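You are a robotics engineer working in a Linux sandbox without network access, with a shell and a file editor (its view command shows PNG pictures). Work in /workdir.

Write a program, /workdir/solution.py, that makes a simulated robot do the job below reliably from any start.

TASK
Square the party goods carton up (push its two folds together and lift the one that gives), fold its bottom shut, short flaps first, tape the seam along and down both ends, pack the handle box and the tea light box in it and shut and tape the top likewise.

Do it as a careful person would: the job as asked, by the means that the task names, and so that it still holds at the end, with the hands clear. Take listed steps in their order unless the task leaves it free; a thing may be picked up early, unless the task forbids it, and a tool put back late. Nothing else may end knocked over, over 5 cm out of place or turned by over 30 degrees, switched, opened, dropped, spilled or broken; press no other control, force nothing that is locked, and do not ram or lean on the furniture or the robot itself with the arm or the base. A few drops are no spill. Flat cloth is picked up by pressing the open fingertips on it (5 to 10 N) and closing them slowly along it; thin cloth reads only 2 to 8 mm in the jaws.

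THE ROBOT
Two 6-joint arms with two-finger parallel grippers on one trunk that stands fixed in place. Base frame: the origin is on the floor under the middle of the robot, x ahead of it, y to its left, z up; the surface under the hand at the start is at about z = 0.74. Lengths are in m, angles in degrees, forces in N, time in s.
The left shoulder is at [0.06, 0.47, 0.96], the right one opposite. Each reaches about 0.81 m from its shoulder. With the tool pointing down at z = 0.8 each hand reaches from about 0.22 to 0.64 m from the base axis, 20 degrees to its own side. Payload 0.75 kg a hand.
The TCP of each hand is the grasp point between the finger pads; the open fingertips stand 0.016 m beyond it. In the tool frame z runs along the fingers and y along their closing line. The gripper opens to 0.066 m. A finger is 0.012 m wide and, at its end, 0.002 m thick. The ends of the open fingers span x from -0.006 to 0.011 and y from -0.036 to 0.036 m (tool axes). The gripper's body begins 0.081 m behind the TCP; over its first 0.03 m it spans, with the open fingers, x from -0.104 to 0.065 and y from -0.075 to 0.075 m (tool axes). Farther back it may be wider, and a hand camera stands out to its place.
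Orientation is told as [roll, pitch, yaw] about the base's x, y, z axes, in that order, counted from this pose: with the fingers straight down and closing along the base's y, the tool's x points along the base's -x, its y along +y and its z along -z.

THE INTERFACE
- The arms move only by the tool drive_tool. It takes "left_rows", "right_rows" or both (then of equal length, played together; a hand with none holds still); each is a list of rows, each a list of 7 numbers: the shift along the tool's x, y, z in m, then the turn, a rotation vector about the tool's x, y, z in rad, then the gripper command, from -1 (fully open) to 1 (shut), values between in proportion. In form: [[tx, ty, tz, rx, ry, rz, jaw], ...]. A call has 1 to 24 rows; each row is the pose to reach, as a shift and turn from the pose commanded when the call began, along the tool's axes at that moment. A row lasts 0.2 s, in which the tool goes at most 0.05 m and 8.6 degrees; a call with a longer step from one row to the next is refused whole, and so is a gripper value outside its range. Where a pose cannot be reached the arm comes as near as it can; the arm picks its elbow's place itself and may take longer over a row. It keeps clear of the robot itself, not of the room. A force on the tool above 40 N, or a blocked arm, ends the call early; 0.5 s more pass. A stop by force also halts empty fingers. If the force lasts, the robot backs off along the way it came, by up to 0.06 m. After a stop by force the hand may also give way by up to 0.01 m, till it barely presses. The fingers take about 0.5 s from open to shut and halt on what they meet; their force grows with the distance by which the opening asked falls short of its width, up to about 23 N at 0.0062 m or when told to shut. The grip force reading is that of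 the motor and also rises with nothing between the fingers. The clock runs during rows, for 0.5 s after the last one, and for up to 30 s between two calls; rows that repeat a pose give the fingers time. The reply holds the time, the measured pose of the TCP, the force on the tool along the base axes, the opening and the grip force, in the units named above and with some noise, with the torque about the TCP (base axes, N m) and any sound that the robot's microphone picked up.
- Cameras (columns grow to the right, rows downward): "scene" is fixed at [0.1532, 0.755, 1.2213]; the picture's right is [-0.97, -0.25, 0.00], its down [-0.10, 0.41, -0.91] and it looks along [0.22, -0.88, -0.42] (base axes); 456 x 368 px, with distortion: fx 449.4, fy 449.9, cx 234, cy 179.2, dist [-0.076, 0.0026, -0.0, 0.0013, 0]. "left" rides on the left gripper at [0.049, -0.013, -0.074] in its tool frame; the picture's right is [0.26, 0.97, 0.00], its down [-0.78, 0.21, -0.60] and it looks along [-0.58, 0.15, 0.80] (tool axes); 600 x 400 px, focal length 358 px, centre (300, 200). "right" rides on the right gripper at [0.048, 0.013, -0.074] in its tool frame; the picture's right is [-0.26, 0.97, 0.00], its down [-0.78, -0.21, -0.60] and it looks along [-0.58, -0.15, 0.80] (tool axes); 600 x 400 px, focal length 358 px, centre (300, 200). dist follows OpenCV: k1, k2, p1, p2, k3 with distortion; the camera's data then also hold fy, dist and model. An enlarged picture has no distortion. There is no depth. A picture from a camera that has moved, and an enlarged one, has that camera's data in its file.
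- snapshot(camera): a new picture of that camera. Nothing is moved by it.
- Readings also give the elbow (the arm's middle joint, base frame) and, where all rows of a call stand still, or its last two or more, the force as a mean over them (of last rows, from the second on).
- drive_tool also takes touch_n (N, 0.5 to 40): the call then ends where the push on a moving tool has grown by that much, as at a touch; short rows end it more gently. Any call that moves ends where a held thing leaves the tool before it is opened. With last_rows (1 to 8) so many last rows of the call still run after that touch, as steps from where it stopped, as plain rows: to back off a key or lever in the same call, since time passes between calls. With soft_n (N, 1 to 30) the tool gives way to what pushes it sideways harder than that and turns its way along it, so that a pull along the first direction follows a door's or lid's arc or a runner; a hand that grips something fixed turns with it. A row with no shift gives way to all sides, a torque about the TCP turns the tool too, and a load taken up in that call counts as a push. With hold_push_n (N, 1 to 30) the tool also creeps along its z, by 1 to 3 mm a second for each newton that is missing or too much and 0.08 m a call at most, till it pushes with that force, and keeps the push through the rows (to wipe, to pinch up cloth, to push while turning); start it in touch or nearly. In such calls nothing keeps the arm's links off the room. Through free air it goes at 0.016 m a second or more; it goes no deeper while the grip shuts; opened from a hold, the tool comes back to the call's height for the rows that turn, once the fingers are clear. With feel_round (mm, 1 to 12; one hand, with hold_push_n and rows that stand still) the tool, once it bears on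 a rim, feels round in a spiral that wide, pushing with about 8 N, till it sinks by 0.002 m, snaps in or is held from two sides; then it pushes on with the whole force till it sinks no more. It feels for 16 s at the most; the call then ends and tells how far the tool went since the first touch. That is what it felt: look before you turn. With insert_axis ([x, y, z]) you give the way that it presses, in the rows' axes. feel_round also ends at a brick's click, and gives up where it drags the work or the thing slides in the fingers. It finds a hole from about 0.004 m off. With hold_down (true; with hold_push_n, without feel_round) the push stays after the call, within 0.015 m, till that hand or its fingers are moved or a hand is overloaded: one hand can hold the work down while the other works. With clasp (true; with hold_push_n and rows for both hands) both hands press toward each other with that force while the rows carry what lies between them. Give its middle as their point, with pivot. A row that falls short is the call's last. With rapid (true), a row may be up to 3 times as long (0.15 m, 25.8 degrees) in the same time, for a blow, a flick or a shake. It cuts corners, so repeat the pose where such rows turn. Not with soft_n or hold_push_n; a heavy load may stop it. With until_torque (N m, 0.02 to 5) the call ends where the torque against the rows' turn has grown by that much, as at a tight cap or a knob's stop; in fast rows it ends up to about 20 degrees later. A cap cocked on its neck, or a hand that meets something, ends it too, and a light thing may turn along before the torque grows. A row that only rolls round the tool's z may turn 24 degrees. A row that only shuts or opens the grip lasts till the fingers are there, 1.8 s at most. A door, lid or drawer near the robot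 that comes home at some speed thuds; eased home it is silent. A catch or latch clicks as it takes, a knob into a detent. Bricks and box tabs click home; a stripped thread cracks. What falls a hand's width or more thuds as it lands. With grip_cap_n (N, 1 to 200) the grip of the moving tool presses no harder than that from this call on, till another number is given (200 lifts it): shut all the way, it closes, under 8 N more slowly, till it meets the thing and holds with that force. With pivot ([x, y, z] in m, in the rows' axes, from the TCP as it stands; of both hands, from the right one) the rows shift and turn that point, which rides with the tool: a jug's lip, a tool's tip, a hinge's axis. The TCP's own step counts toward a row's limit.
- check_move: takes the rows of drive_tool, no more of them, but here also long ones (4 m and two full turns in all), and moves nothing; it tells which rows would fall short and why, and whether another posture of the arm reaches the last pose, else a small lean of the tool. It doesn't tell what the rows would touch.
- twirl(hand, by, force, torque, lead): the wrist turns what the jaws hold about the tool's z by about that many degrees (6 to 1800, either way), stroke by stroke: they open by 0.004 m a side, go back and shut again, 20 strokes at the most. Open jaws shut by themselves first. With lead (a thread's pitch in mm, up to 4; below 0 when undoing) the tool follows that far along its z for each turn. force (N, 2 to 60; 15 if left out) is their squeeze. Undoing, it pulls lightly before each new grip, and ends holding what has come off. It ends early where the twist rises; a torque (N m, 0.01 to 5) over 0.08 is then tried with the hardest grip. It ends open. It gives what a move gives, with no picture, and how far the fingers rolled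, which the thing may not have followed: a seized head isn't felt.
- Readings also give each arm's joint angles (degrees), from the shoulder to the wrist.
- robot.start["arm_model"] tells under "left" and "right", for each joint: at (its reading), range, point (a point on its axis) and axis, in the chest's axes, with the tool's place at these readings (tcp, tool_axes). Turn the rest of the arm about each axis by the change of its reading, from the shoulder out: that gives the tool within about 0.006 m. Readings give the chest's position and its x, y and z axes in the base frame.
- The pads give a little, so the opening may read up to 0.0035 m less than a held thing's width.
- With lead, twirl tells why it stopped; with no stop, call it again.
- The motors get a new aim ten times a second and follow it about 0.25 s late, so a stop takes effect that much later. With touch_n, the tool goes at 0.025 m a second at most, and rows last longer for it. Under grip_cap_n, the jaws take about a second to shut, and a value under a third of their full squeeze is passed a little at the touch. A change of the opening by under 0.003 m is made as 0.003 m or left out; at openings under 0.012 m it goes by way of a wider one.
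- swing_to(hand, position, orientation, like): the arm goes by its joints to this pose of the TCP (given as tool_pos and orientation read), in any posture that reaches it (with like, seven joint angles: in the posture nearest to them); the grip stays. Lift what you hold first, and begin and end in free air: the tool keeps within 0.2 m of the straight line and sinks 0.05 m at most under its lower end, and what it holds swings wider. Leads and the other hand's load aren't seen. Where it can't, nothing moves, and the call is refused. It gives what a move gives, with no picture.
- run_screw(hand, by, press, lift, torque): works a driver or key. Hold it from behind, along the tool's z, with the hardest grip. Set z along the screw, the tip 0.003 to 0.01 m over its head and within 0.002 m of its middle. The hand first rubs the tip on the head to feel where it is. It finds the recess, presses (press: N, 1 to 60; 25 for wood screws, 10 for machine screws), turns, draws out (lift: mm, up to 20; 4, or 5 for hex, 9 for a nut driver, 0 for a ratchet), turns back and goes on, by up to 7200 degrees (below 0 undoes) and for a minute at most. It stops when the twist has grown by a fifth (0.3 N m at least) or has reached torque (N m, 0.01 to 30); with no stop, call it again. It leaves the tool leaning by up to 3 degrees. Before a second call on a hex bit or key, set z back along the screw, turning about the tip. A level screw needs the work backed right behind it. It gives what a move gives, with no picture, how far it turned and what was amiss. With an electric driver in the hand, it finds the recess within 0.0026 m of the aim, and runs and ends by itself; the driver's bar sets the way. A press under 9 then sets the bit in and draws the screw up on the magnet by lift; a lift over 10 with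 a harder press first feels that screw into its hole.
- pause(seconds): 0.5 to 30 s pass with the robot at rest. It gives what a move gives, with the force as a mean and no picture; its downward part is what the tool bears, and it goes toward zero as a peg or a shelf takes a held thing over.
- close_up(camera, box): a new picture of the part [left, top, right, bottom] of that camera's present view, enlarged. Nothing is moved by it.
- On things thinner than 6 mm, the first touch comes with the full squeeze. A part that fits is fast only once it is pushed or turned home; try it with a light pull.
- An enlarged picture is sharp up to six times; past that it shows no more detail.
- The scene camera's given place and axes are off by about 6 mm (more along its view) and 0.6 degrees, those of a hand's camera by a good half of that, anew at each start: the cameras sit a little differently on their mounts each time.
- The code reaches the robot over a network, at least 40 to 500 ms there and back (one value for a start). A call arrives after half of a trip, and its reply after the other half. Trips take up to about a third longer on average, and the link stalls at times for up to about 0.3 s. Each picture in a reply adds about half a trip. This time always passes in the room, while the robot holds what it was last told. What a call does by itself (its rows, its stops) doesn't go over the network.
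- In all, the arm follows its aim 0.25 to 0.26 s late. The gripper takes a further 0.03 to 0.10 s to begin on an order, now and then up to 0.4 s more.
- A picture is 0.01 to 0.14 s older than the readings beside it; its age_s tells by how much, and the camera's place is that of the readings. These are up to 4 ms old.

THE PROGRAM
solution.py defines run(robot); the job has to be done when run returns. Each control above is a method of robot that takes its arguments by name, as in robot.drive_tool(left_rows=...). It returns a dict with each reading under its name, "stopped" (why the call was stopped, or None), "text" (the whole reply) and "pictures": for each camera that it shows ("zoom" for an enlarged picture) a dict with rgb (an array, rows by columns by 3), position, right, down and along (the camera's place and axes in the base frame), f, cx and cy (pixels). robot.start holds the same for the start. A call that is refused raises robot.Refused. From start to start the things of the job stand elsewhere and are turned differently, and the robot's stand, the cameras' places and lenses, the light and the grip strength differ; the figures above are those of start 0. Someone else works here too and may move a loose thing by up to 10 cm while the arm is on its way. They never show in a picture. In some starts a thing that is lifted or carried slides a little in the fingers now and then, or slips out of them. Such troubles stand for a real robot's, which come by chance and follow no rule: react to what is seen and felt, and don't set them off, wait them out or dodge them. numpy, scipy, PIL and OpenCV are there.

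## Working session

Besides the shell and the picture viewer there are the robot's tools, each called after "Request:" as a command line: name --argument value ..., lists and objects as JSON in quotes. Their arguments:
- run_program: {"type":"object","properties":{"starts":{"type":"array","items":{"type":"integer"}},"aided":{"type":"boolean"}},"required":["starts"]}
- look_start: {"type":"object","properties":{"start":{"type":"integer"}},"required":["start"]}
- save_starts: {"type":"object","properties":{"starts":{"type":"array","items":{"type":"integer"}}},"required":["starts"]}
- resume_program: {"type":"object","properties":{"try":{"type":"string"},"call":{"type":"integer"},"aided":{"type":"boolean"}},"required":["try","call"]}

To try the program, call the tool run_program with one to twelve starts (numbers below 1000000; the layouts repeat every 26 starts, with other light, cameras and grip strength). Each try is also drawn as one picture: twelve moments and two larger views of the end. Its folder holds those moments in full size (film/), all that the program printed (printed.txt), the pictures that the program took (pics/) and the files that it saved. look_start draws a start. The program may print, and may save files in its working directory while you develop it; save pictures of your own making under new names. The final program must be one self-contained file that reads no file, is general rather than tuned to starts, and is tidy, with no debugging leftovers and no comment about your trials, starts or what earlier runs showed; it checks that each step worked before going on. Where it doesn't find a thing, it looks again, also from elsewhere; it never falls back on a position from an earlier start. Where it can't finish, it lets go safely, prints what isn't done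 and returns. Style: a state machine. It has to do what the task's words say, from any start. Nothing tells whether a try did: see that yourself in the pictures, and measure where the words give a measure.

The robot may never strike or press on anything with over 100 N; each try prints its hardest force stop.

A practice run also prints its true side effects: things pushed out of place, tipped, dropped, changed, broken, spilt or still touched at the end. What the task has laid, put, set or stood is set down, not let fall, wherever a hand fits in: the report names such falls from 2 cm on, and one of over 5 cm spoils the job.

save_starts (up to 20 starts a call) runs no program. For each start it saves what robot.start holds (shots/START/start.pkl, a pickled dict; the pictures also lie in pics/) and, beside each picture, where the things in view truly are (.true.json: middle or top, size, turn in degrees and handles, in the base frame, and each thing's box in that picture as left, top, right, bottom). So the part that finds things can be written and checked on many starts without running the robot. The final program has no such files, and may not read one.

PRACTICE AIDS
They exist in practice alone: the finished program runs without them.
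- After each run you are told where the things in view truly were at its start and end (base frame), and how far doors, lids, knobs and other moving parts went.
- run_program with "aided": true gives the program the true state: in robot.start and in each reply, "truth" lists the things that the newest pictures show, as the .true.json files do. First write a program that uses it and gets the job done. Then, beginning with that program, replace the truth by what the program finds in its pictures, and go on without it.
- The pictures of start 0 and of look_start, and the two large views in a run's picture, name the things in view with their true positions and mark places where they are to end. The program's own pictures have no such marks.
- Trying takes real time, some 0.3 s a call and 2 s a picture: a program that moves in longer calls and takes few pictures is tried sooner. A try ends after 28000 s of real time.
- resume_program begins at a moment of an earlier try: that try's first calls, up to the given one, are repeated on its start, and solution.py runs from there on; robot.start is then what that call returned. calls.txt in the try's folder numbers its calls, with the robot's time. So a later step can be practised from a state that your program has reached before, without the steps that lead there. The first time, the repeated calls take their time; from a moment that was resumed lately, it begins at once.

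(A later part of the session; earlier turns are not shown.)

```bash
cd /workdir; cat src/d_boxes.py src/zz_exp.py; cat src/z_dev.py
```

```text
# ---------------------------------------------------------------------------- handling the boxes

Grasp = namedtuple("Grasp", "flip pitch roll offset")
PACKING_PITCH = 18
ANY_GRASP = sorted((Grasp(*choice) for choice in itertools.product(
    (0, 180), (0, 10, 20, 30, 40, -10, -20, -30, -40), (0, 10, -10, 20, -20), (0, 0.02, -0.02, 0.04, -0.04))),
    key=lambda grasp: abs(grasp.pitch - 10) + 3 * abs(grasp.roll) + 700 * abs(grasp.offset))
PACKING_GRASPS = [Grasp(flip, PACKING_PITCH, 0, 0) for flip in (0, 180)]


def grasp_pose(name, place, grasp, rise=0.0, jaw=OPEN):
    axes = rot_z(place.yaw + grasp.flip) @ rot_x(grasp.roll) @ rot_y(-grasp.pitch) @ TOOL_DOWN
    point = place.point(grasp.offset, 0, TABLE + BOX_SIZES[name][2] - 0.01)
    return Pose(point + rise * rot_z(place.yaw + grasp.flip) @ rot_x(grasp.roll) @ UP, axes, jaw)


def clear_of_robot(pose):
    """Whether the gripper's body stays off the plate that the robot stands on."""
    body = pose.p + np.array(list(itertools.product((-0.104, 0.065), (-0.075, 0.075), (-0.081, -0.111)))) @ pose.R.T
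    return not np.any((body[:, 0] < 0.18) & (body[:, 2] < 0.84))


def can_grasp(name, place, grasp):
    poses = [grasp_pose(name, place, grasp, rise) for rise in (0.1, 0)]
    return within_reach("left", *poses) and clear_of_robot(poses[-1])


def packing_grasp(name, place):
    return next((grasp for grasp in PACKING_GRASPS if can_grasp(name, place, grasp)), None)


def gap_between(outline, other):
    """The clear distance between two rectangles, below zero where they overlap."""
    gaps = []
    for one, two in ((outline, other), (other, outline)):
        for corner, neighbour in zip(one, np.roll(one, 1, axis=0)):
            gaps.append(((two - corner) @ unit(corner - neighbour)).min())
    return max(gaps)


class BoxWork:
    """The moves that the left hand makes with the boxes."""

    def __init__(self, arms, eyes):
        self.arms, self.eyes = arms, eyes
        self.name = self.taken_from = self.height = None

    def pick(self, name, place, grasp):
        """Takes a box, looking again on the way down, and notes the height that the hand reads at the grip."""
        arms = self.arms
        arms.swing(left=grasp_pose(name, place, grasp, 0.12))
        for rise in (0.12, 0.04):
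            for _ in range(3):
                arms.move(left=grasp_pose(name, place, grasp, rise))
                trim = arms.settle(left=grasp_pose(name, place, grasp, rise))["left"]
                before, place = place, self.eyes.box_below(name, place)
                if not can_grasp(name, place, grasp):
                    raise Trouble(f"the {name} has moved out of reach")
                if before.distance(place) < 0.015:
                    break
        for rise in (0.03, 0):
            arms.move(left=shifted(grasp_pose(name, place, grasp, rise), trim), step=0.012)
            if rise:
                trim = arms.settle(left=grasp_pose(name, place, grasp, rise))["left"]
        if arms.pose("left").p[2] > grasp_pose(name, place, grasp).p[2] + 0.012:
            raise Trouble(f"a finger has landed on the {name}")
        arms.grip("left", SHUT, hold=5, grip_cap_n=14)
        self.name, self.taken_from, self.height = name, (place, grasp), arms.pose("left").p[2]
        arms.move(left=shifted(grasp_pose(name, place, grasp, 0.1, SHUT), trim), step=0.02)
        self.check_grip()

    def holds(self):
        return self.name is not None and 0.03 < self.arms.width("left") < BOX_SIZES[self.name][1] + 0.006

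    def check_grip(self):
        if not self.holds():
            raise Dropped(f"the {self.name} is not in the hand")

    def release(self):
        self.arms.grip("left", OPEN)
        self.name = None

    def put(self, place, grasp):
        """Sets the held box down on the table."""
        arms, name = self.arms, self.name
        arms.swing(left=grasp_pose(name, place, grasp, 0.1, SHUT), step=0.025, turn=6)
        arms.move(left=grasp_pose(name, place, grasp, 0.025, SHUT), step=0.02)
        self.check_grip()
        arms.move(left=shifted(arms.command["left"], (self.height - 0.005 - arms.pose("left").p[2]) * UP), step=0.008)
        self.release()
        arms.move(left=grasp_pose(name, place, grasp, 0.12), step=0.025)

    def set_down(self):
        """Puts a box that is still in the hand back where it was taken."""
        if self.holds():
            place, grasp = self.taken_from
            hand = self.arms.pose("left", SHUT)
            if hand.p[1] < place.y - 0.05:
                hand = shifted(hand, max(0, RIM_UPRIGHT + FLAP + 0.06 - hand.p[2]) * UP)
                self.arms.move(left=[hand, shifted(hand, vec(0, place.y - hand.p[1], 0))], step=0.02)
            self.put(place, grasp)
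        self.name = None

    def pack(self, carton, lean):
        """Lowers the held box into the carton, leaning the hand so that the box goes to one side."""
        arms = self.arms
        floor = self.height + 2 * BOARD + BOX_SIZES[self.name][1] / 2 * abs(sind(lean))

        def at(z, lean, jaw=SHUT):
            axes = rot_z(carton.yaw + 180) @ rot_x(lean) @ rot_y(-PACKING_PITCH) @ TOOL_DOWN
            point = carton.point(0.018) + 0.09 * axes[:, 2]
            return Pose(vec(point[0], point[1], z), axes, jaw)

        over = at(RIM_UPRIGHT + FLAP + 0.06, 12)
        arms.swing(left=shifted(over, 0.29 * heading(carton.yaw)), step=0.025, turn=6)
        arms.move(left=over, step=0.025)
        trim = arms.settle(left=over)["left"]
        self.check_grip()
        arms.move(left=[shifted(at(floor + 0.16, 12), trim), shifted(at(floor + 0.11, lean), trim)], step=0.02)
        trim = arms.settle(left=at(floor + 0.11, lean))["left"]
        arms.move(left=shifted(at(floor + 0.03, lean), trim), step=0.015)
        arms.move(left=shifted(arms.command["left"], (floor - 0.008 - arms.pose("left").p[2]) * UP), step=0.008)
        print("pack", self.name, arms.pose("left").p[2] - floor, carton.local(arms.pose("left").p))
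        self.release()
        arms.move(left=shifted(at(floor + 0.11, lean, OPEN), trim), step=0.015, hold=0)
        arms.move(left=[at(floor + 0.16, 12, OPEN), over._replace(jaw=OPEN)], step=0.025)

    def look_into(self, carton):
        sight, camera = unit(vec(-0.47, 0.12, 0.88)), vec(0.049, -0.013, -0.074)
        axes = leaning(carton.yaw, 32, 180)
        self.arms.swing(left=Pose(carton.point(z=TABLE) - axes @ (0.4 * sight + camera), axes, OPEN))


def experiment(job):
    arms, work = job.arms, job.work
    carton, rim = job.see_standing(UPRIGHT).place, RIM_INVERTED
    goal = WORK["bottom"]

    def pinch(hand, place, angle, jaw, rise=0.0):
        wall = Place(place.x, place.y, place.yaw + 90 - 90 * SIDE[hand])
        axes = rot_z(wall.yaw) @ rot_y(-angle) @ leaning(90 * SIDE[hand], 30)
        return tip_at(wall.point(0.122 - 0.058 * sind(angle), 0, rim + 0.058 * cosd(angle) + rise), axes, jaw)

    arms.swing(**{hand: pinch(hand, carton, -8, OPEN, 0.08) for hand in HANDS})
    trims = arms.settle(**{hand: pinch(hand, carton, -8, OPEN, 0.08) for hand in HANDS})
    arms.both(lambda hand: shifted(pinch(hand, carton, 0, OPEN), trims[hand]), step=0.02)
    arms.both(lambda hand: arms.command[hand]._replace(jaw=SHUT), hold=4, grip_cap_n=200)
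    print("pinch", arms.width("left"), arms.width("right"))
    if DEV["exp"] == 1:
        for angle in (-10, -20, -30, 0, 10):
            arms.both(lambda hand: shifted(pinch(hand, goal, angle, SHUT, 0.003), trims[hand]), step=0.01, turn=4)
    else:
        for one in HANDS:
            place = goal._replace(y=goal.y + 0.03 * SIDE[one])
            for angle in (0, 15, 30, 0):
                arms.both(lambda hand: shifted(pinch(hand, place, angle * (hand == one), SHUT, 0.003), trims[hand]), step=0.01, turn=4)
    arms.both(lambda hand: arms.command[hand]._replace(jaw=OPEN), hold=3)
    arms.both(lambda hand: shifted(arms.command[hand], 0.08 * UP))
    carton = job.see_standing(UPRIGHT).place
    work.crease_short_flaps(carton, rim)
    job.see_standing(CREASED)


# ---------------------------------------------------------------------------- DEV ONLY
import pickle, os, traceback
np.set_printoptions(precision=4, suppress=True, linewidth=170)
SEEN = dict(truth={}, fresh=[], pictures={}, fits=[])
mm = lambda v: "(" + " ".join("%.0f" % (x * 1e3) for x in v) + ")"
show = lambda p: "(%.0f %.0f %.1f)" % (p[0] * 1e3, p[1] * 1e3, p[2])


def off(p, t, period=360):
    return "" if t is None else "err(%.0f %.0f %.1f)" % ((p[0] - t[0]) * 1e3, (p[1] - t[1]) * 1e3, wrap(p[2] - t[2], period))


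def true_middle():
    t = SEEN["truth"]
    if "carton" not in SEEN["fresh"] or "carton back wall" not in SEEN["fresh"]:
        return Place(*t["carton inside top"]["centre"][:2], t["carton inside top"]["yaw"]) if "carton inside top" in SEEN["fresh"] else None
    c = (vec(*t["carton"]["centre"]) + vec(*t["carton back wall"]["centre"])) / 2
    return Place(c[0], c[1], t["carton"]["yaw"])


def true_roller(hand):
    g = SEEN["truth"]["blue tape gun"]
    h = vec(*g["handles"][0]); d = unit(vec(*g["centre"]) - h)
    y = -unit(hand.R[:, 1] - d * (hand.R[:, 1] @ d)); a = math.degrees(math.atan2(0.017, 0.0935))
    return h + 0.235 * (d * cosd(a) - y * sind(a)) - 0.0335 * (y * cosd(a) + d * sind(a))


def describe(kind, result, args, arms):
    t = {k: v for k, v in SEEN["truth"].items() if k in SEEN["fresh"]}
    flaps = " ".join("".join(w[0] for w in k.split()[1:]) + "=%.0f" % v["now"] for k, v in sorted(t.items()) if "now" in v and "carton" in k and abs(v["now"]) > 1.5 and ("wall" not in k or "left" in k))
    thing = lambda n, add=0: (*t[n]["centre"][:2], t[n]["yaw"] + add) if n in t else None
    if kind.startswith("gun"):
        g = t.get("blue tape gun")
        return show(result) + off(result, g and (*Place(*g["handles"][0][:2], g["yaw"]).point(0.13, 0.0265)[:2], g["yaw"]))
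    if kind == "boxes": return " ".join(n[0] + show(p) + off(p, thing(n), 180) for n, p in result.items())
    if kind == "box_below": return args[0][0] + show(result) + off(result, thing(args[0]), 180)
    if kind == "lying": return show(result[0]) + off(result[0], thing("carton", 180)) + " open %.0f " % result[1] + flaps
    if kind == "standing": return show(result.place) + off(result.place, true_middle(), 180) + " skew %.0f short %s long %s | " % (result.skew, result.short_flaps.round(), result.long_flaps.round()) + flaps
    if kind == "roller":
        c, r = result; tc = true_middle(); hand = arms.pose("right")
        text = show(c) + off(c, tc, 180) + " at " + mm(c.local(r)) + " hand " + mm((r - hand.p) @ hand.R)
        if tc and "blue tape gun" in t: text += " err " + mm(c.local(r) - tc._replace(yaw=c.yaw + wrap(tc.yaw - c.yaw, 180)).local(true_roller(hand)))
        return text
    if kind == "roller_on_top":
        tc = true_middle()
        return mm(result) + (" true " + mm(tc._replace(yaw=args[0].yaw + wrap(tc.yaw - args[0].yaw, 180)).local(true_roller(arms.pose("right")))[:2]) if tc and "blue tape gun" in t else "")
    return str(result)


def logged(kind):
    plain_method = getattr(Eyes, kind)
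    def method(self, *args, **options):
        SEEN.update(fresh=[], pictures={}, fits=[]); mounts = copy.deepcopy(self.mounts); text = "UNSEEN"
        try:
            result = plain_method(self, *args, **options)
            try: text = describe(kind, result, args, self.arms)
            except Exception as e: text = repr(e)
            return result
        finally:
            print("   [%d] %s %s sup %s" % (self.arms.count, kind, text, " ".join(SEEN["fits"])))
            pickle.dump(dict(kind=kind, call=self.arms.count, pictures=SEEN["pictures"], truth=SEEN["truth"], fresh=SEEN["fresh"], mounts=mounts,
                             hands={h: tuple(self.arms.pose(h, self.arms.width(h))) for h in HANDS}, args=[plain(a) for a in args], options=options),
                        open("look_%03d_%s.pkl" % (self.arms.count, kind), "wb"))
    setattr(Eyes, kind, method)
for kind in [k for k in vars(Eyes) if not k.startswith("_") and k not in ("look", "hand_view", "locate", "shut")]: logged(kind)
_fit = fit
def fit(model, views, start, slack, **options):
    found = _fit(model, views, start, slack, **options)
    if slack[0] > 1e-5: SEEN["fits"].append("%.2f" % found.support)
    return found


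_call = Arms.call
Arms.count = 0
def _counted(self, tool, **arguments):
    self.count += 1
    reply = _call(self, tool, **arguments)
    if tool == "snapshot":
        SEEN["pictures"][arguments["camera"]] = reply["pictures"][arguments["camera"]]
        for thing in reply.get("truth") or []:
            name = thing["name"].replace("party goods ", "")
            SEEN["truth"][name] = thing; SEEN["fresh"].append(name)
    return reply
Arms.call = _counted
def spy(arms, camera=None):
    if not (camera or DEV.get("spy")): return ""
    t = {x["name"].replace("party goods ", ""): x for x in arms.call("snapshot", camera=camera or DEV["spy"]).get("truth") or []}
    if "carton" not in t or "carton back wall" not in t: return str([(k, v["now"]) for k, v in t.items() if "wall" in k])
    c = (vec(*t["carton"]["centre"]) + vec(*t["carton back wall"]["centre"])) / 2
    return "C %s %s %s lw %s" % (np.round(c * 1e3).astype(int), t["carton"]["yaw"], t["carton"].get("tilt"), [t.get("carton " + k, {}).get("now") for k in ("left wall", "left bottom flap", "right bottom flap", "left top flap")])
_drive = Arms.drive
def _traced(self, rows, options):
    try:
        _drive(self, rows, options)
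    finally:
        where = [f for f in traceback.extract_stack() if f.filename.endswith("solution.py") and f.name not in ("run", "drive", "move", "_traced", "both", "swing", "settle", "grip", "go", "_go", "press")][-1]
        f = lambda v, k=1: "(" + " ".join("%.0f" % (x * k) for x in v) + ")"
        heard = " ".join(line[6:] for line in self.readings["text"].splitlines() if line.startswith("heard"))
        with open("trace.txt", "a") as out:
            print("[%d] %s:%d" % (self.count, where.name, where.lineno), *["%s %s d%s F%s w%.0f" % (h[0], f(self.tip(h), 1e3), f(self.tip(h) - rows[h][-1].p - rows[h][-1].R @ TIP, 1e3), f(self.readings[h + "_wrist_force"]), self.width(h) * 1e3) for h in rows], self.readings["stopped"] or "", heard, spy(self), file=out)
Arms.drive = _traced
_plain_go = Taping.go
def _go(self, along, z, lean):
    torque = _plain_go(self, along, z, lean); arms = self.arms; hand = arms.pose("right"); carton = self.carton
    heard = " ".join(line[6:] for line in arms.readings["text"].splitlines() if line.startswith("heard")); true = ""
    if DEV.get("roller"):
        SEEN["fresh"] = []; arms.call("snapshot", camera="right"); arms.call("snapshot", camera=DEV["roller"])
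        if true_middle(): SEEN["middle"] = true_middle()._replace(yaw=carton.yaw + wrap(true_middle().yaw - carton.yaw, 180))
        carton = SEEN.get("middle", carton)
        g = SEEN["truth"]["blue tape gun"]; d = carton.local(vec(*g["handles"][0])) - carton.local(true_roller(hand))
        true = "true" + "*" * ("middle" in SEEN) + mm(carton.local(true_roller(hand) - TOP[self.end] * UP)) + " lean %.0f" % math.degrees(math.atan2(d[0], d[2])) + " C" + show(carton) + " F" + mm(arms.force("right") @ rot_z(carton.yaw) / 1e3)
    print("[%d]" % arms.count, mm((along, z, lean / 1e3)), "side %.0f" % (self.trim[1] * 1e3), "read", mm(self.read()), "est", mm(self.where()), true, "T%.2f" % torque, "w%.1f" % (arms.width("right") * 1e3), heard, file=open("tape.txt", "a"))
    return torque
Taping.go = _go


def plain(v):
    if isinstance(v, (Place, Pose, Grasp)): return ("@", type(v).__name__, tuple(v))
    if isinstance(v, Taping): return ("#", data(v))
    if type(v) is dict: return {k: plain(x) for k, x in v.items()}
    if type(v) is tuple: return tuple(plain(x) for x in v)
    return v


def unplain(v, job=None):
    if isinstance(v, tuple) and v and isinstance(v[0], str) and v[0] == "@": return globals()[v[1]](*v[2])
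    if isinstance(v, tuple) and v and isinstance(v[0], str) and v[0] == "#":
        t = Taping(job.arms, job.eyes, None, None); vars(t).update(unplain(v[1])); return t
    if type(v) is dict: return {k: unplain(x, job) for k, x in v.items()}
    if type(v) is tuple: return tuple(unplain(x, job) for x in v)
    return v


def data(o):
    return {k: plain(v) for k, v in vars(o).items() if k not in ("robot", "readings", "arms", "eyes", "work", "box_work", "gun_work")}


_init = Trouble.__init__
def _where(self, *args):
    _init(self, *args)
    if not isinstance(self, Unseen): print("   !!", args, [(f.name, f.lineno) for f in traceback.extract_stack() if f.filename.endswith("solution.py") and not f.name.startswith("_") and f.name not in ("run", "step", "move", "both")])
Trouble.__init__ = _where
_print = print
def print(*args, **options):
    """Everything goes to log.txt; the reply gets only states and troubles."""
    if "file" in options: return _print(*args, **options)
    with open("log.txt", "a") as out: _print(*args, file=out)
    if DEV.get("loud") or not str(args[0]).startswith((" ", "==", "span", "flap", "gave", "park")): _print(*args)


def run(robot):
    job = Job(robot)
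    parts = dict(job=job, arms=job.arms, eyes=job.eyes, gun=job.gun_work, box=job.box_work)
    if DEV.get("resume"):
        import glob
        saved = pickle.load(open(glob.glob("/workdir/runs/%s*/at_%03d_*.pkl" % DEV["resume"])[0], "rb"))
        for k, o in parts.items(): vars(o).update(unplain(saved.get(k, {}), job))
        job.state = DEV.get("state", saved["state"]); vars(job).pop("to_pack", None); job.done |= set(DEV.get("done", ()))
        job.arms.call("pause", seconds=0.5)
    if DEV.get("exp"):
        return experiment(job)
    count = troubles = 0
    while job.state and count < DEV.get("states", 150):
        count += 1
        print("== [%d] %s %s t=%.0f" % (job.arms.count, job.end, job.state, job.arms.readings["time_s"]))
        pickle.dump(dict(state=job.state, **{k: data(o) for k, o in parts.items()}), open("at_%03d_%s.pkl" % (job.arms.count, job.state), "wb"))
        if job.state == DEV.get("until") and count > 1: break
        if job.state == "recover":
            for h in HANDS: print("  ", h, job.arms.pose(h).p, job.arms.readings[h + "_joint angles"], job.arms.readings[h + "_wrist_force"], job.arms.width(h))
            troubles += 1
            if troubles > DEV.get("troubles", 2): break
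        job.step()
    print("END", job.end, job.state, [step for step in STEPS if step not in job.done])
```

```bash
cd /workdir; cat src/e_gun.py; cat build.py sub.py
```

```text
# ---------------------------------------------------------------------------- handling the tape gun

GUN_NOSE = 0.235
ROLLER_IN_HAND = vec(0.10, 0.036, 0.21)
NEAR_LEAN = 57


def holds_gun(arms):
    return 0.018 < arms.width("right") < 0.03


def check_gun(arms):
    if not holds_gun(arms):
        raise Dropped("the tape gun is not in the hand")


class GunWork:
    """The moves that the right hand makes with the tape gun."""

    def __init__(self, arms, eyes):
        self.arms, self.eyes = arms, eyes
        self.lying = None

    @staticmethod
    def on_arc(gun, angle, rise=0.0, jaw=SHUT):
        """The hand at the handle while the gun is tipped up by angle about its nose."""
        along = GUN_NOSE * (1 - cosd(angle)) - GUN_GRIP[2] * sind(angle)
        z = GUN_NOSE * sind(angle) + GUN_GRIP[2] * cosd(angle)
        return Pose(gun.point(GUN_GRIP[0] + along, GUN_GRIP[1], TABLE + z + rise),
                    leaning(gun.yaw + 180, angle / 3, 180), jaw)

    def grip_handle(self, gun):
        """Grips the lying gun's handle lightly; returns where the gun lies and the correction of the hand's aim."""
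        arms = self.arms
        arms.swing(right=self.on_arc(gun, 0, 0.16, OPEN))
        for _ in range(3):
            arms.move(right=self.on_arc(gun, 0, 0.09, OPEN))
            trim = arms.settle(right=self.on_arc(gun, 0, 0.09, OPEN))["right"]
            before, gun = gun, self.eyes.gun_below(gun)
            if before.distance(gun) < 0.015:
                break
        arms.move(right=[shifted(self.on_arc(gun, 0, rise, OPEN), trim) for rise in (0.05, -0.005)], step=0.015)
        arms.grip("right", SHUT, hold=6, grip_cap_n=13)
        self.lying = gun
        check_gun(arms)
        return gun, trim

    def take(self, gun):
        """Lifts the handle, so that the gun swings down in the light grip, then grips it hard."""
        arms = self.arms
        gun, trim = self.grip_handle(gun)
        arms.move(right=[shifted(self.on_arc(gun, angle, 0.006), trim) for angle in range(5, 61, 5)],
                  step=0.015, hold=0)
        arms.grip("right", SHUT, grip_cap_n=200)
        arms.move(right=shifted(self.on_arc(gun, 60, 0.07), vec(-0.03, 0, 0)), step=0.02, turn=4)
        check_gun(arms)
        return gun

    def put_back(self, gun, roller):
        """Sets the gun's nose on the table and lowers the handle; roller tells how the gun hangs in the hand."""
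        arms = self.arms
        steep = float(np.clip(0.75 * (90 - math.degrees(math.atan2(roller[0], roller[2]))), 30, 62))
        slide = np.clip(math.hypot(roller[0], roller[2]) - (GUN_ROLLER - GUN_GRIP)[0], -0.03, 0.03)
        gun = Place(*gun.point(-slide)[:2], gun.yaw)
        arms.move(right=shifted(self.on_arc(gun, steep, 0.07), vec(-0.03, 0, 0)), step=0.025, turn=5)
        check_gun(arms)
        arms.move(right=self.on_arc(gun, steep, 0.0), step=0.015, hold=0)
        arms.move(right=[self.on_arc(gun, angle, 0.002) for angle in np.linspace(steep, 0, 10)[1:-1]]
                  + [self.on_arc(gun, 0, -0.002)], step=0.015, hold=2, grip_cap_n=13)
        self.let_go(gun)

    def let_go(self, gun):
        self.arms.grip("right", OPEN, grip_cap_n=200)
        self.arms.move(right=self.on_arc(gun, 0, 0.14, OPEN), step=0.025)

    def lay_down(self):
        """Lays the gun, if it is in the hand, where it was just taken."""
        if holds_gun(self.arms):
            self.put_back(self.lying, ROLLER_IN_HAND)

    def slide(self, gun, goal):
        """Slides the lying gun to goal by its handle."""
        gun, trim = self.grip_handle(gun)
        self.arms.grip("right", SHUT, grip_cap_n=200)
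        self.arms.move(right=[shifted(self.on_arc(gun.toward(goal, share), 0, 0.002), trim)
                              for share in np.linspace(0, 1, 6)], step=0.012, turn=4)
        self.let_go(goal)

    def carry_out(self):
        self.arms.move(right=CARRY, step=0.025, turn=5)
        self.arms.swing(right=SKEWED, step=0.025, turn=6)
        self.arms.grip("right", SHUT)

    def carry_back(self):
        self.arms.move(right=SKEWED, step=0.025, turn=5)
        self.arms.swing(right=CARRY, step=0.025, turn=6)


CARRY = Pose(vec(0.31, -0.50, 1.14), leaning(180, 10, 180), SHUT)
SKEWED = Pose(vec(0.33, -0.36, 1.21), leaning(167, 20, -90) @ rot_y(-26), SHUT)


class Taping:
    """One run of the held gun up the far wall, along the seam and down the near wall.

    A stage is the roller's aim along the seam, its height over the top, and the lean of the gun toward the near end.
    The tape is heard to rip off its roll as it sticks, some three times on the way over a wall.
    """

    def __init__(self, arms, eyes, carton, end):
        self.arms, self.eyes, self.carton, self.end = arms, eyes, carton, end
        self.roller, self.trim, self.drift = ROLLER_IN_HAND, np.zeros(3), np.zeros(2)
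        self.along = self.depth = 0.0
        self.part, self.rips = "far", Counter()

    def pose(self, along, z, lean):
        """The hand's pose that has the gun hanging in the seam's plane at a stage."""
        skew = math.degrees(math.atan2(self.roller[0], self.roller[2]))
        offset = math.degrees(math.asin(unit(self.roller)[1]))
        for more in range(16):
            axes = leaning(self.carton.yaw, lean + offset + more, -90) @ rot_y(-skew)
            pose = Pose(self.carton.point(*(vec(along, 0, TOP[self.end] + z) + self.trim)) - axes @ self.roller, axes, SHUT)
            if stretch("right", pose) < 0.596:
                break
        return pose

    def read(self):
        """Where the arm's readings put the roller, in the carton's frame."""
        hand = self.arms.pose("right")
        return self.carton.local(hand.p + hand.R @ self.roller - TOP[self.end] * UP)

    def where(self):
        return self.read()[:2] + self.drift

    def go(self, along, z, lean):
        """Goes to a stage and returns the torque that pries the gun up."""
        self.arms.move(right=self.pose(along, z, lean), step=0.01)
        self.rips[self.part] += "rip" in self.arms.listen()
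        check_gun(self.arms)
        return self.arms.torque("right") @ heading(self.carton.yaw + 90)

    def line_up(self, carton):
        """Brings the roller over the far end of the seam and measures where it is in the hand."""
        arms, hover = self.arms, vec(-0.165, 0, 0.025)
        self.carton, self.trim, self.drift = carton, np.zeros(3), np.zeros(2)
        arms.move(right=self.pose(-0.15, 0.06, 25), step=0.025, turn=5)
        for _ in range(4):
            arms.move(right=self.pose(hover[0], hover[2], 15), step=0.015, hold=2)
            check_gun(arms)
            hand, lag = arms.pose("right"), hover + self.trim - self.read()
            self.carton, seen = self.eyes.roller(self.carton, self.end, self.roller)
            before, self.roller, self.trim = self.roller, (seen - hand.p) @ hand.R, lag * (0.5, 1, 0.5)
            if np.linalg.norm(self.roller - before) < 0.012:
                return
        raise Trouble("the tape gun does not keep its place in the hand")

    def watch(self):
        """Learns from the left hand's picture how far the roller has drifted from the readings."""
        try:
            error = self.eyes.roller_on_top(self.carton, self.end, self.where()[0]) - self.where()
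        except Unseen:
            return
        self.drift = np.clip(self.drift + np.clip(error, -0.012, 0.012), -0.045, (0.01, 0.045))

    def press(self, along, z, lean, inward, watched=False):
        """Goes to a stage and corrects the aim till the roller is on the seam and the torque shows a firm press.

        The wrist has play, so the roller only presses once the hand aims well into the carton.
        """
        for _ in range(5):
            torque = self.go(along + self.depth * inward[0], z + self.depth * inward[1], lean)
            if watched:
                self.watch()
            off = self.where()[1]
            self.trim[1] -= np.clip(0.8 * off, -0.012, 0.012)
            self.depth = min(self.depth + np.clip(0.012 * (0.9 - torque), -0.008, 0.008), 0.035)
            if torque > 0.45 and abs(off) < 0.007:
                return

    def wall(self, part, roll):
        """Rolls over a wall, and again to either side till the tape was heard to stick there."""
        self.part, start, best = part, self.drift[1], (-1, None)
        for shift in (0, 0.013, -0.013, 0.026, -0.026):
            before, self.drift[1] = self.rips[part], start + shift
            roll()
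            best = max(best, (self.rips[part] - before, self.drift[1]), key=lambda pair: pair[0])
            if self.rips[part] >= 3 or (self.rips[part] == 2 and shift < 0):
                break
        self.drift[1] = best[1]

    def up_far_wall(self):
        """Down the wall the gun has to hang plumb, or its plate is in the way; pressing there, the arm gives sideways."""
        wall = -HALF_LENGTH - ROLLER_RADIUS
        self.go(wall - 0.03, self.read()[2].clip(-0.02, 0.02), 11)
        self.go(wall - 0.02, -0.054, 3)
        free, self.depth = self.trim[1] - self.where()[1], 0.0
        self.trim[1], touches = free - 0.013, []
        for z, lean in ((-0.054, -5), (-0.038, -3), (-0.022, 0), (-0.009, 3), (0.002, 6)):
            self.press(wall + 0.034, z, lean, (1, 0))
            touches.append(self.read()[0])
        self.trim[1], self.along = free, float(np.median(touches))

    def over_far_edge(self):
        """Rounds the edge and tapes the first of the seam, as far as the left hand leaves room."""
        edge, self.depth, self.part = self.along + 0.014, 0.004, "top"
        self.go(edge, 0.014, 12)
        self.trim[1] -= self.where()[1]
        self.go(edge + 0.014, 0.004, 16)
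        for self.along in edge + vec(0.03, 0.047, 0.064):
            self.press(*self.on_top(), (0, -1))
        self.drift[0] = -0.018

    def on_top(self):
        lean = float(np.interp(self.along, (-0.08, -0.04, 0.1), (17, 19, NEAR_LEAN)))
        return self.along, ROLLER_RADIUS - 0.02 - 0.0008 * (lean - 19), lean

    def roll_to(self, goal, watched=False):
        """Rolls along the top till the roller has come so far."""
        for _ in range(10):
            self.along += 0.018
            self.press(*self.on_top(), (0, -1), watched)
            if self.where()[0] > goal:
                return
        raise Trouble("the roller does not get along the seam")

    def off_near_edge(self):
        """Rolls on till the gun drops off the near edge."""
        for _ in range(10):
            self.along += 0.008
            along, z, lean = self.on_top()
            if self.go(along, z - self.depth, lean) < -0.1:
                return
        raise Trouble("the roller does not come to the carton's near edge")

    def down_near_wall(self):
        """Feels for the wall right under its edge and rolls down it, gently, so that the carton stays."""
        for z in (-0.014, -0.024, -0.034):
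            self.go(self.along, z, NEAR_LEAN)
            self.trim[1] -= self.where()[1] - 0.011
            for along in self.along - np.arange(0.012, 0.075, 0.007):
                torque = self.go(along, z, NEAR_LEAN)
                if self.read()[0] - along > 0.015 or torque > 0:
                    break
            if self.read()[0] - along > 0.015 and torque < 0:
                break
        else:
            raise Trouble("the roller does not meet the near wall")
        for z in np.arange(z - 0.012, z - 0.05, -0.012):
            self.go(self.read()[0] - 0.018, z, NEAR_LEAN)
        self.go(self.along + 0.005, z, NEAR_LEAN)

    def cut(self):
        """Draws the gun away till the tape breaks on its blade."""
        self.go(0.19, 0.07, 46)
        self.arms.move(right=self.pose(0.05, 0.1, 36), step=0.025, turn=5)

    def withdraw(self):
        """Takes the gun off the carton from wherever it is."""
        hand, (along, _, z) = self.arms.pose("right", SHUT), self.read()
        aside = shifted(hand, (z < 0.01) * math.copysign(0.03, along) * heading(self.carton.yaw))
        path = [pose for pose in (aside, shifted(aside, max(0, 0.06 - z) * UP)) if posture("right", pose) is not None]
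        self.arms.move(right=path + [self.pose(np.clip(along, -0.15, 0.05), 0.1, 30)], step=0.015, turn=5)
"""python3 build.py [final] [k=v ...]"""
import sys,glob
args=sys.argv[1:]
parts=sorted(glob.glob('/workdir/src/[a-y]_*.py'))
s=''.join(open(p).read() for p in parts)
if 'final' not in args:
    dev={a.split('=')[0]:eval(a.split('=',1)[1]) for a in args}
    s+='\n\nDEV = %r\n'%dev+open('/workdir/src/z_dev.py').read()
    if dev.get('exp'): s+=open('/workdir/src/zz_exp.py').read()
open('/workdir/solution.py','w').write(s)
import os; os.chdir('/workdir')
F=dict(a='src/a_base.py',b='src/b_eyes.py',c='src/c_hands.py',d='src/d_boxes.py',e='src/e_gun.py',f='src/f_job.py',z='src/z_dev.py')
def sub(p,old,new):
    p=F.get(p,p); s=open(p).read(); assert s.count(old)>=1,(p,old); open(p,'w').write(s.replace(old,new))
def between(p,a,b,new):
    p=F.get(p,p); s=open(p).read(); i=s.index(a); j=s.index(b,i) if b else len(s); open(p,'w').write(s[:i]+new+s[j:])
```

```bash
cd /workdir; cp -r src /tmp/src_ctx12; grep -h "standing\|lying" runs/10[2-8]*/log.txt runs/09*/log.txt | sed 's/.*\] //' | awk '{k=$1; s=""; f=0; for(i=1;i<=NF;i++){ if(f) s=s" "$i; if($i=="sup") f=1}; print k, s}' | sort | uniq -c | head -70; cat runs/108*/log.txt | cut -c1-220
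```

```text
      1 lying  0.73
      1 lying  0.78
      1 lying  0.81
      2 lying  0.88
      2 lying  0.96
      1 lying  0.97
      2 lying  0.98
      1 |  0.55
      1 |  0.57
      1 |  0.57 0.53 0.61
      1 |  0.61
      1 |  0.73 0.56 0.50
      1 |  0.75 0.60 0.48
      1 |  0.87 0.87 0.62
      2 |  0.89
      3 |  0.90
      1 |  0.90 0.81 0.75
      1 |  0.90 0.81 0.76
      1 |  0.90 0.92 0.81
      1 |  0.90 0.92 0.92
      1 |  0.91
      2 |  0.92
      1 |  0.93
      1 |  0.97 0.84 0.78
      1 |  0.97 0.91
      1 |  0.99 0.94
   [76] standing (382 -36 95.4) skew -6 short [3. 2.] long [ 1. -0.] | lw=84 sup 0.90
pinch 0.0026 0.0026
   [109] standing (390 -74 90.6) skew -0 short [9. 6.] long [ 3. -0.] | lbf=5 lw=90 rbf=6 sup 0.92
   !! ('the left hand cannot reach [0.391 0.022 1.086]',) [('experiment', 2072), ('crease_short_flaps', 1079)]grep: runs/09*/log.txt: No such file or directory
```

```bash
cd /workdir; grep -H "standing\|lying" runs/10[2-8]*/log.txt | grep -E "sup 0\.[567]" | cut -c1-230; ls runs | tail -12; du -sh runs; df -h /workdir | tail -1
```

```text
runs/105_start13/log.txt:   [88] lying (374 148 84.0)err(-6 -9 0.0) open 76 lw=73 sup 0.78
runs/105_start19/log.txt:   [58] standing (355 -61 89.3)err(-40 -10 -0.7) skew 1 short [96. 98.] long [ -0. -33.] |  sup 0.57 0.53 0.61
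runs/105_start19/log.txt:   [62] standing (336 -63 91.1) skew -0 short [98. 98.] long [  1. -22.] |  sup 0.61
runs/105_start19/log.txt:   [73] standing (338 -63 91.7) skew -1 short [95. 98.] long [ 9. -6.] |  sup 0.57
runs/105_start19/log.txt:   [84] standing (338 -60 91.6) skew -0 short [95. 98.] long [ 1. -7.] |  sup 0.55
runs/105_start7/log.txt:   [59] lying (372 -65 97.0)err(-2 -19 1.0) open 64 lw=69 sup 0.73
runs/105_start7/log.txt:   [91] standing (361 0 151.6) skew -24 short [1. 8.] long [ 7. -0.] | lbf=2 lw=61 rbf=2 sup 0.73 0.56 0.50
runs/105_start7/log.txt:   [96] standing (361 -0 151.7) skew -24 short [1. 9.] long [ 7. -1.] | lbf=2 lw=61 rbf=2 sup 0.75 0.60 0.48
100_start14
101_start14
102_start14
103_start14
104_start14
105_start13
105_start19
105_start3
105_start7
106_start7
107_start7
108_start7
2.0G	runs
/dev/vda        252G  3.5G   78G   5% /
```

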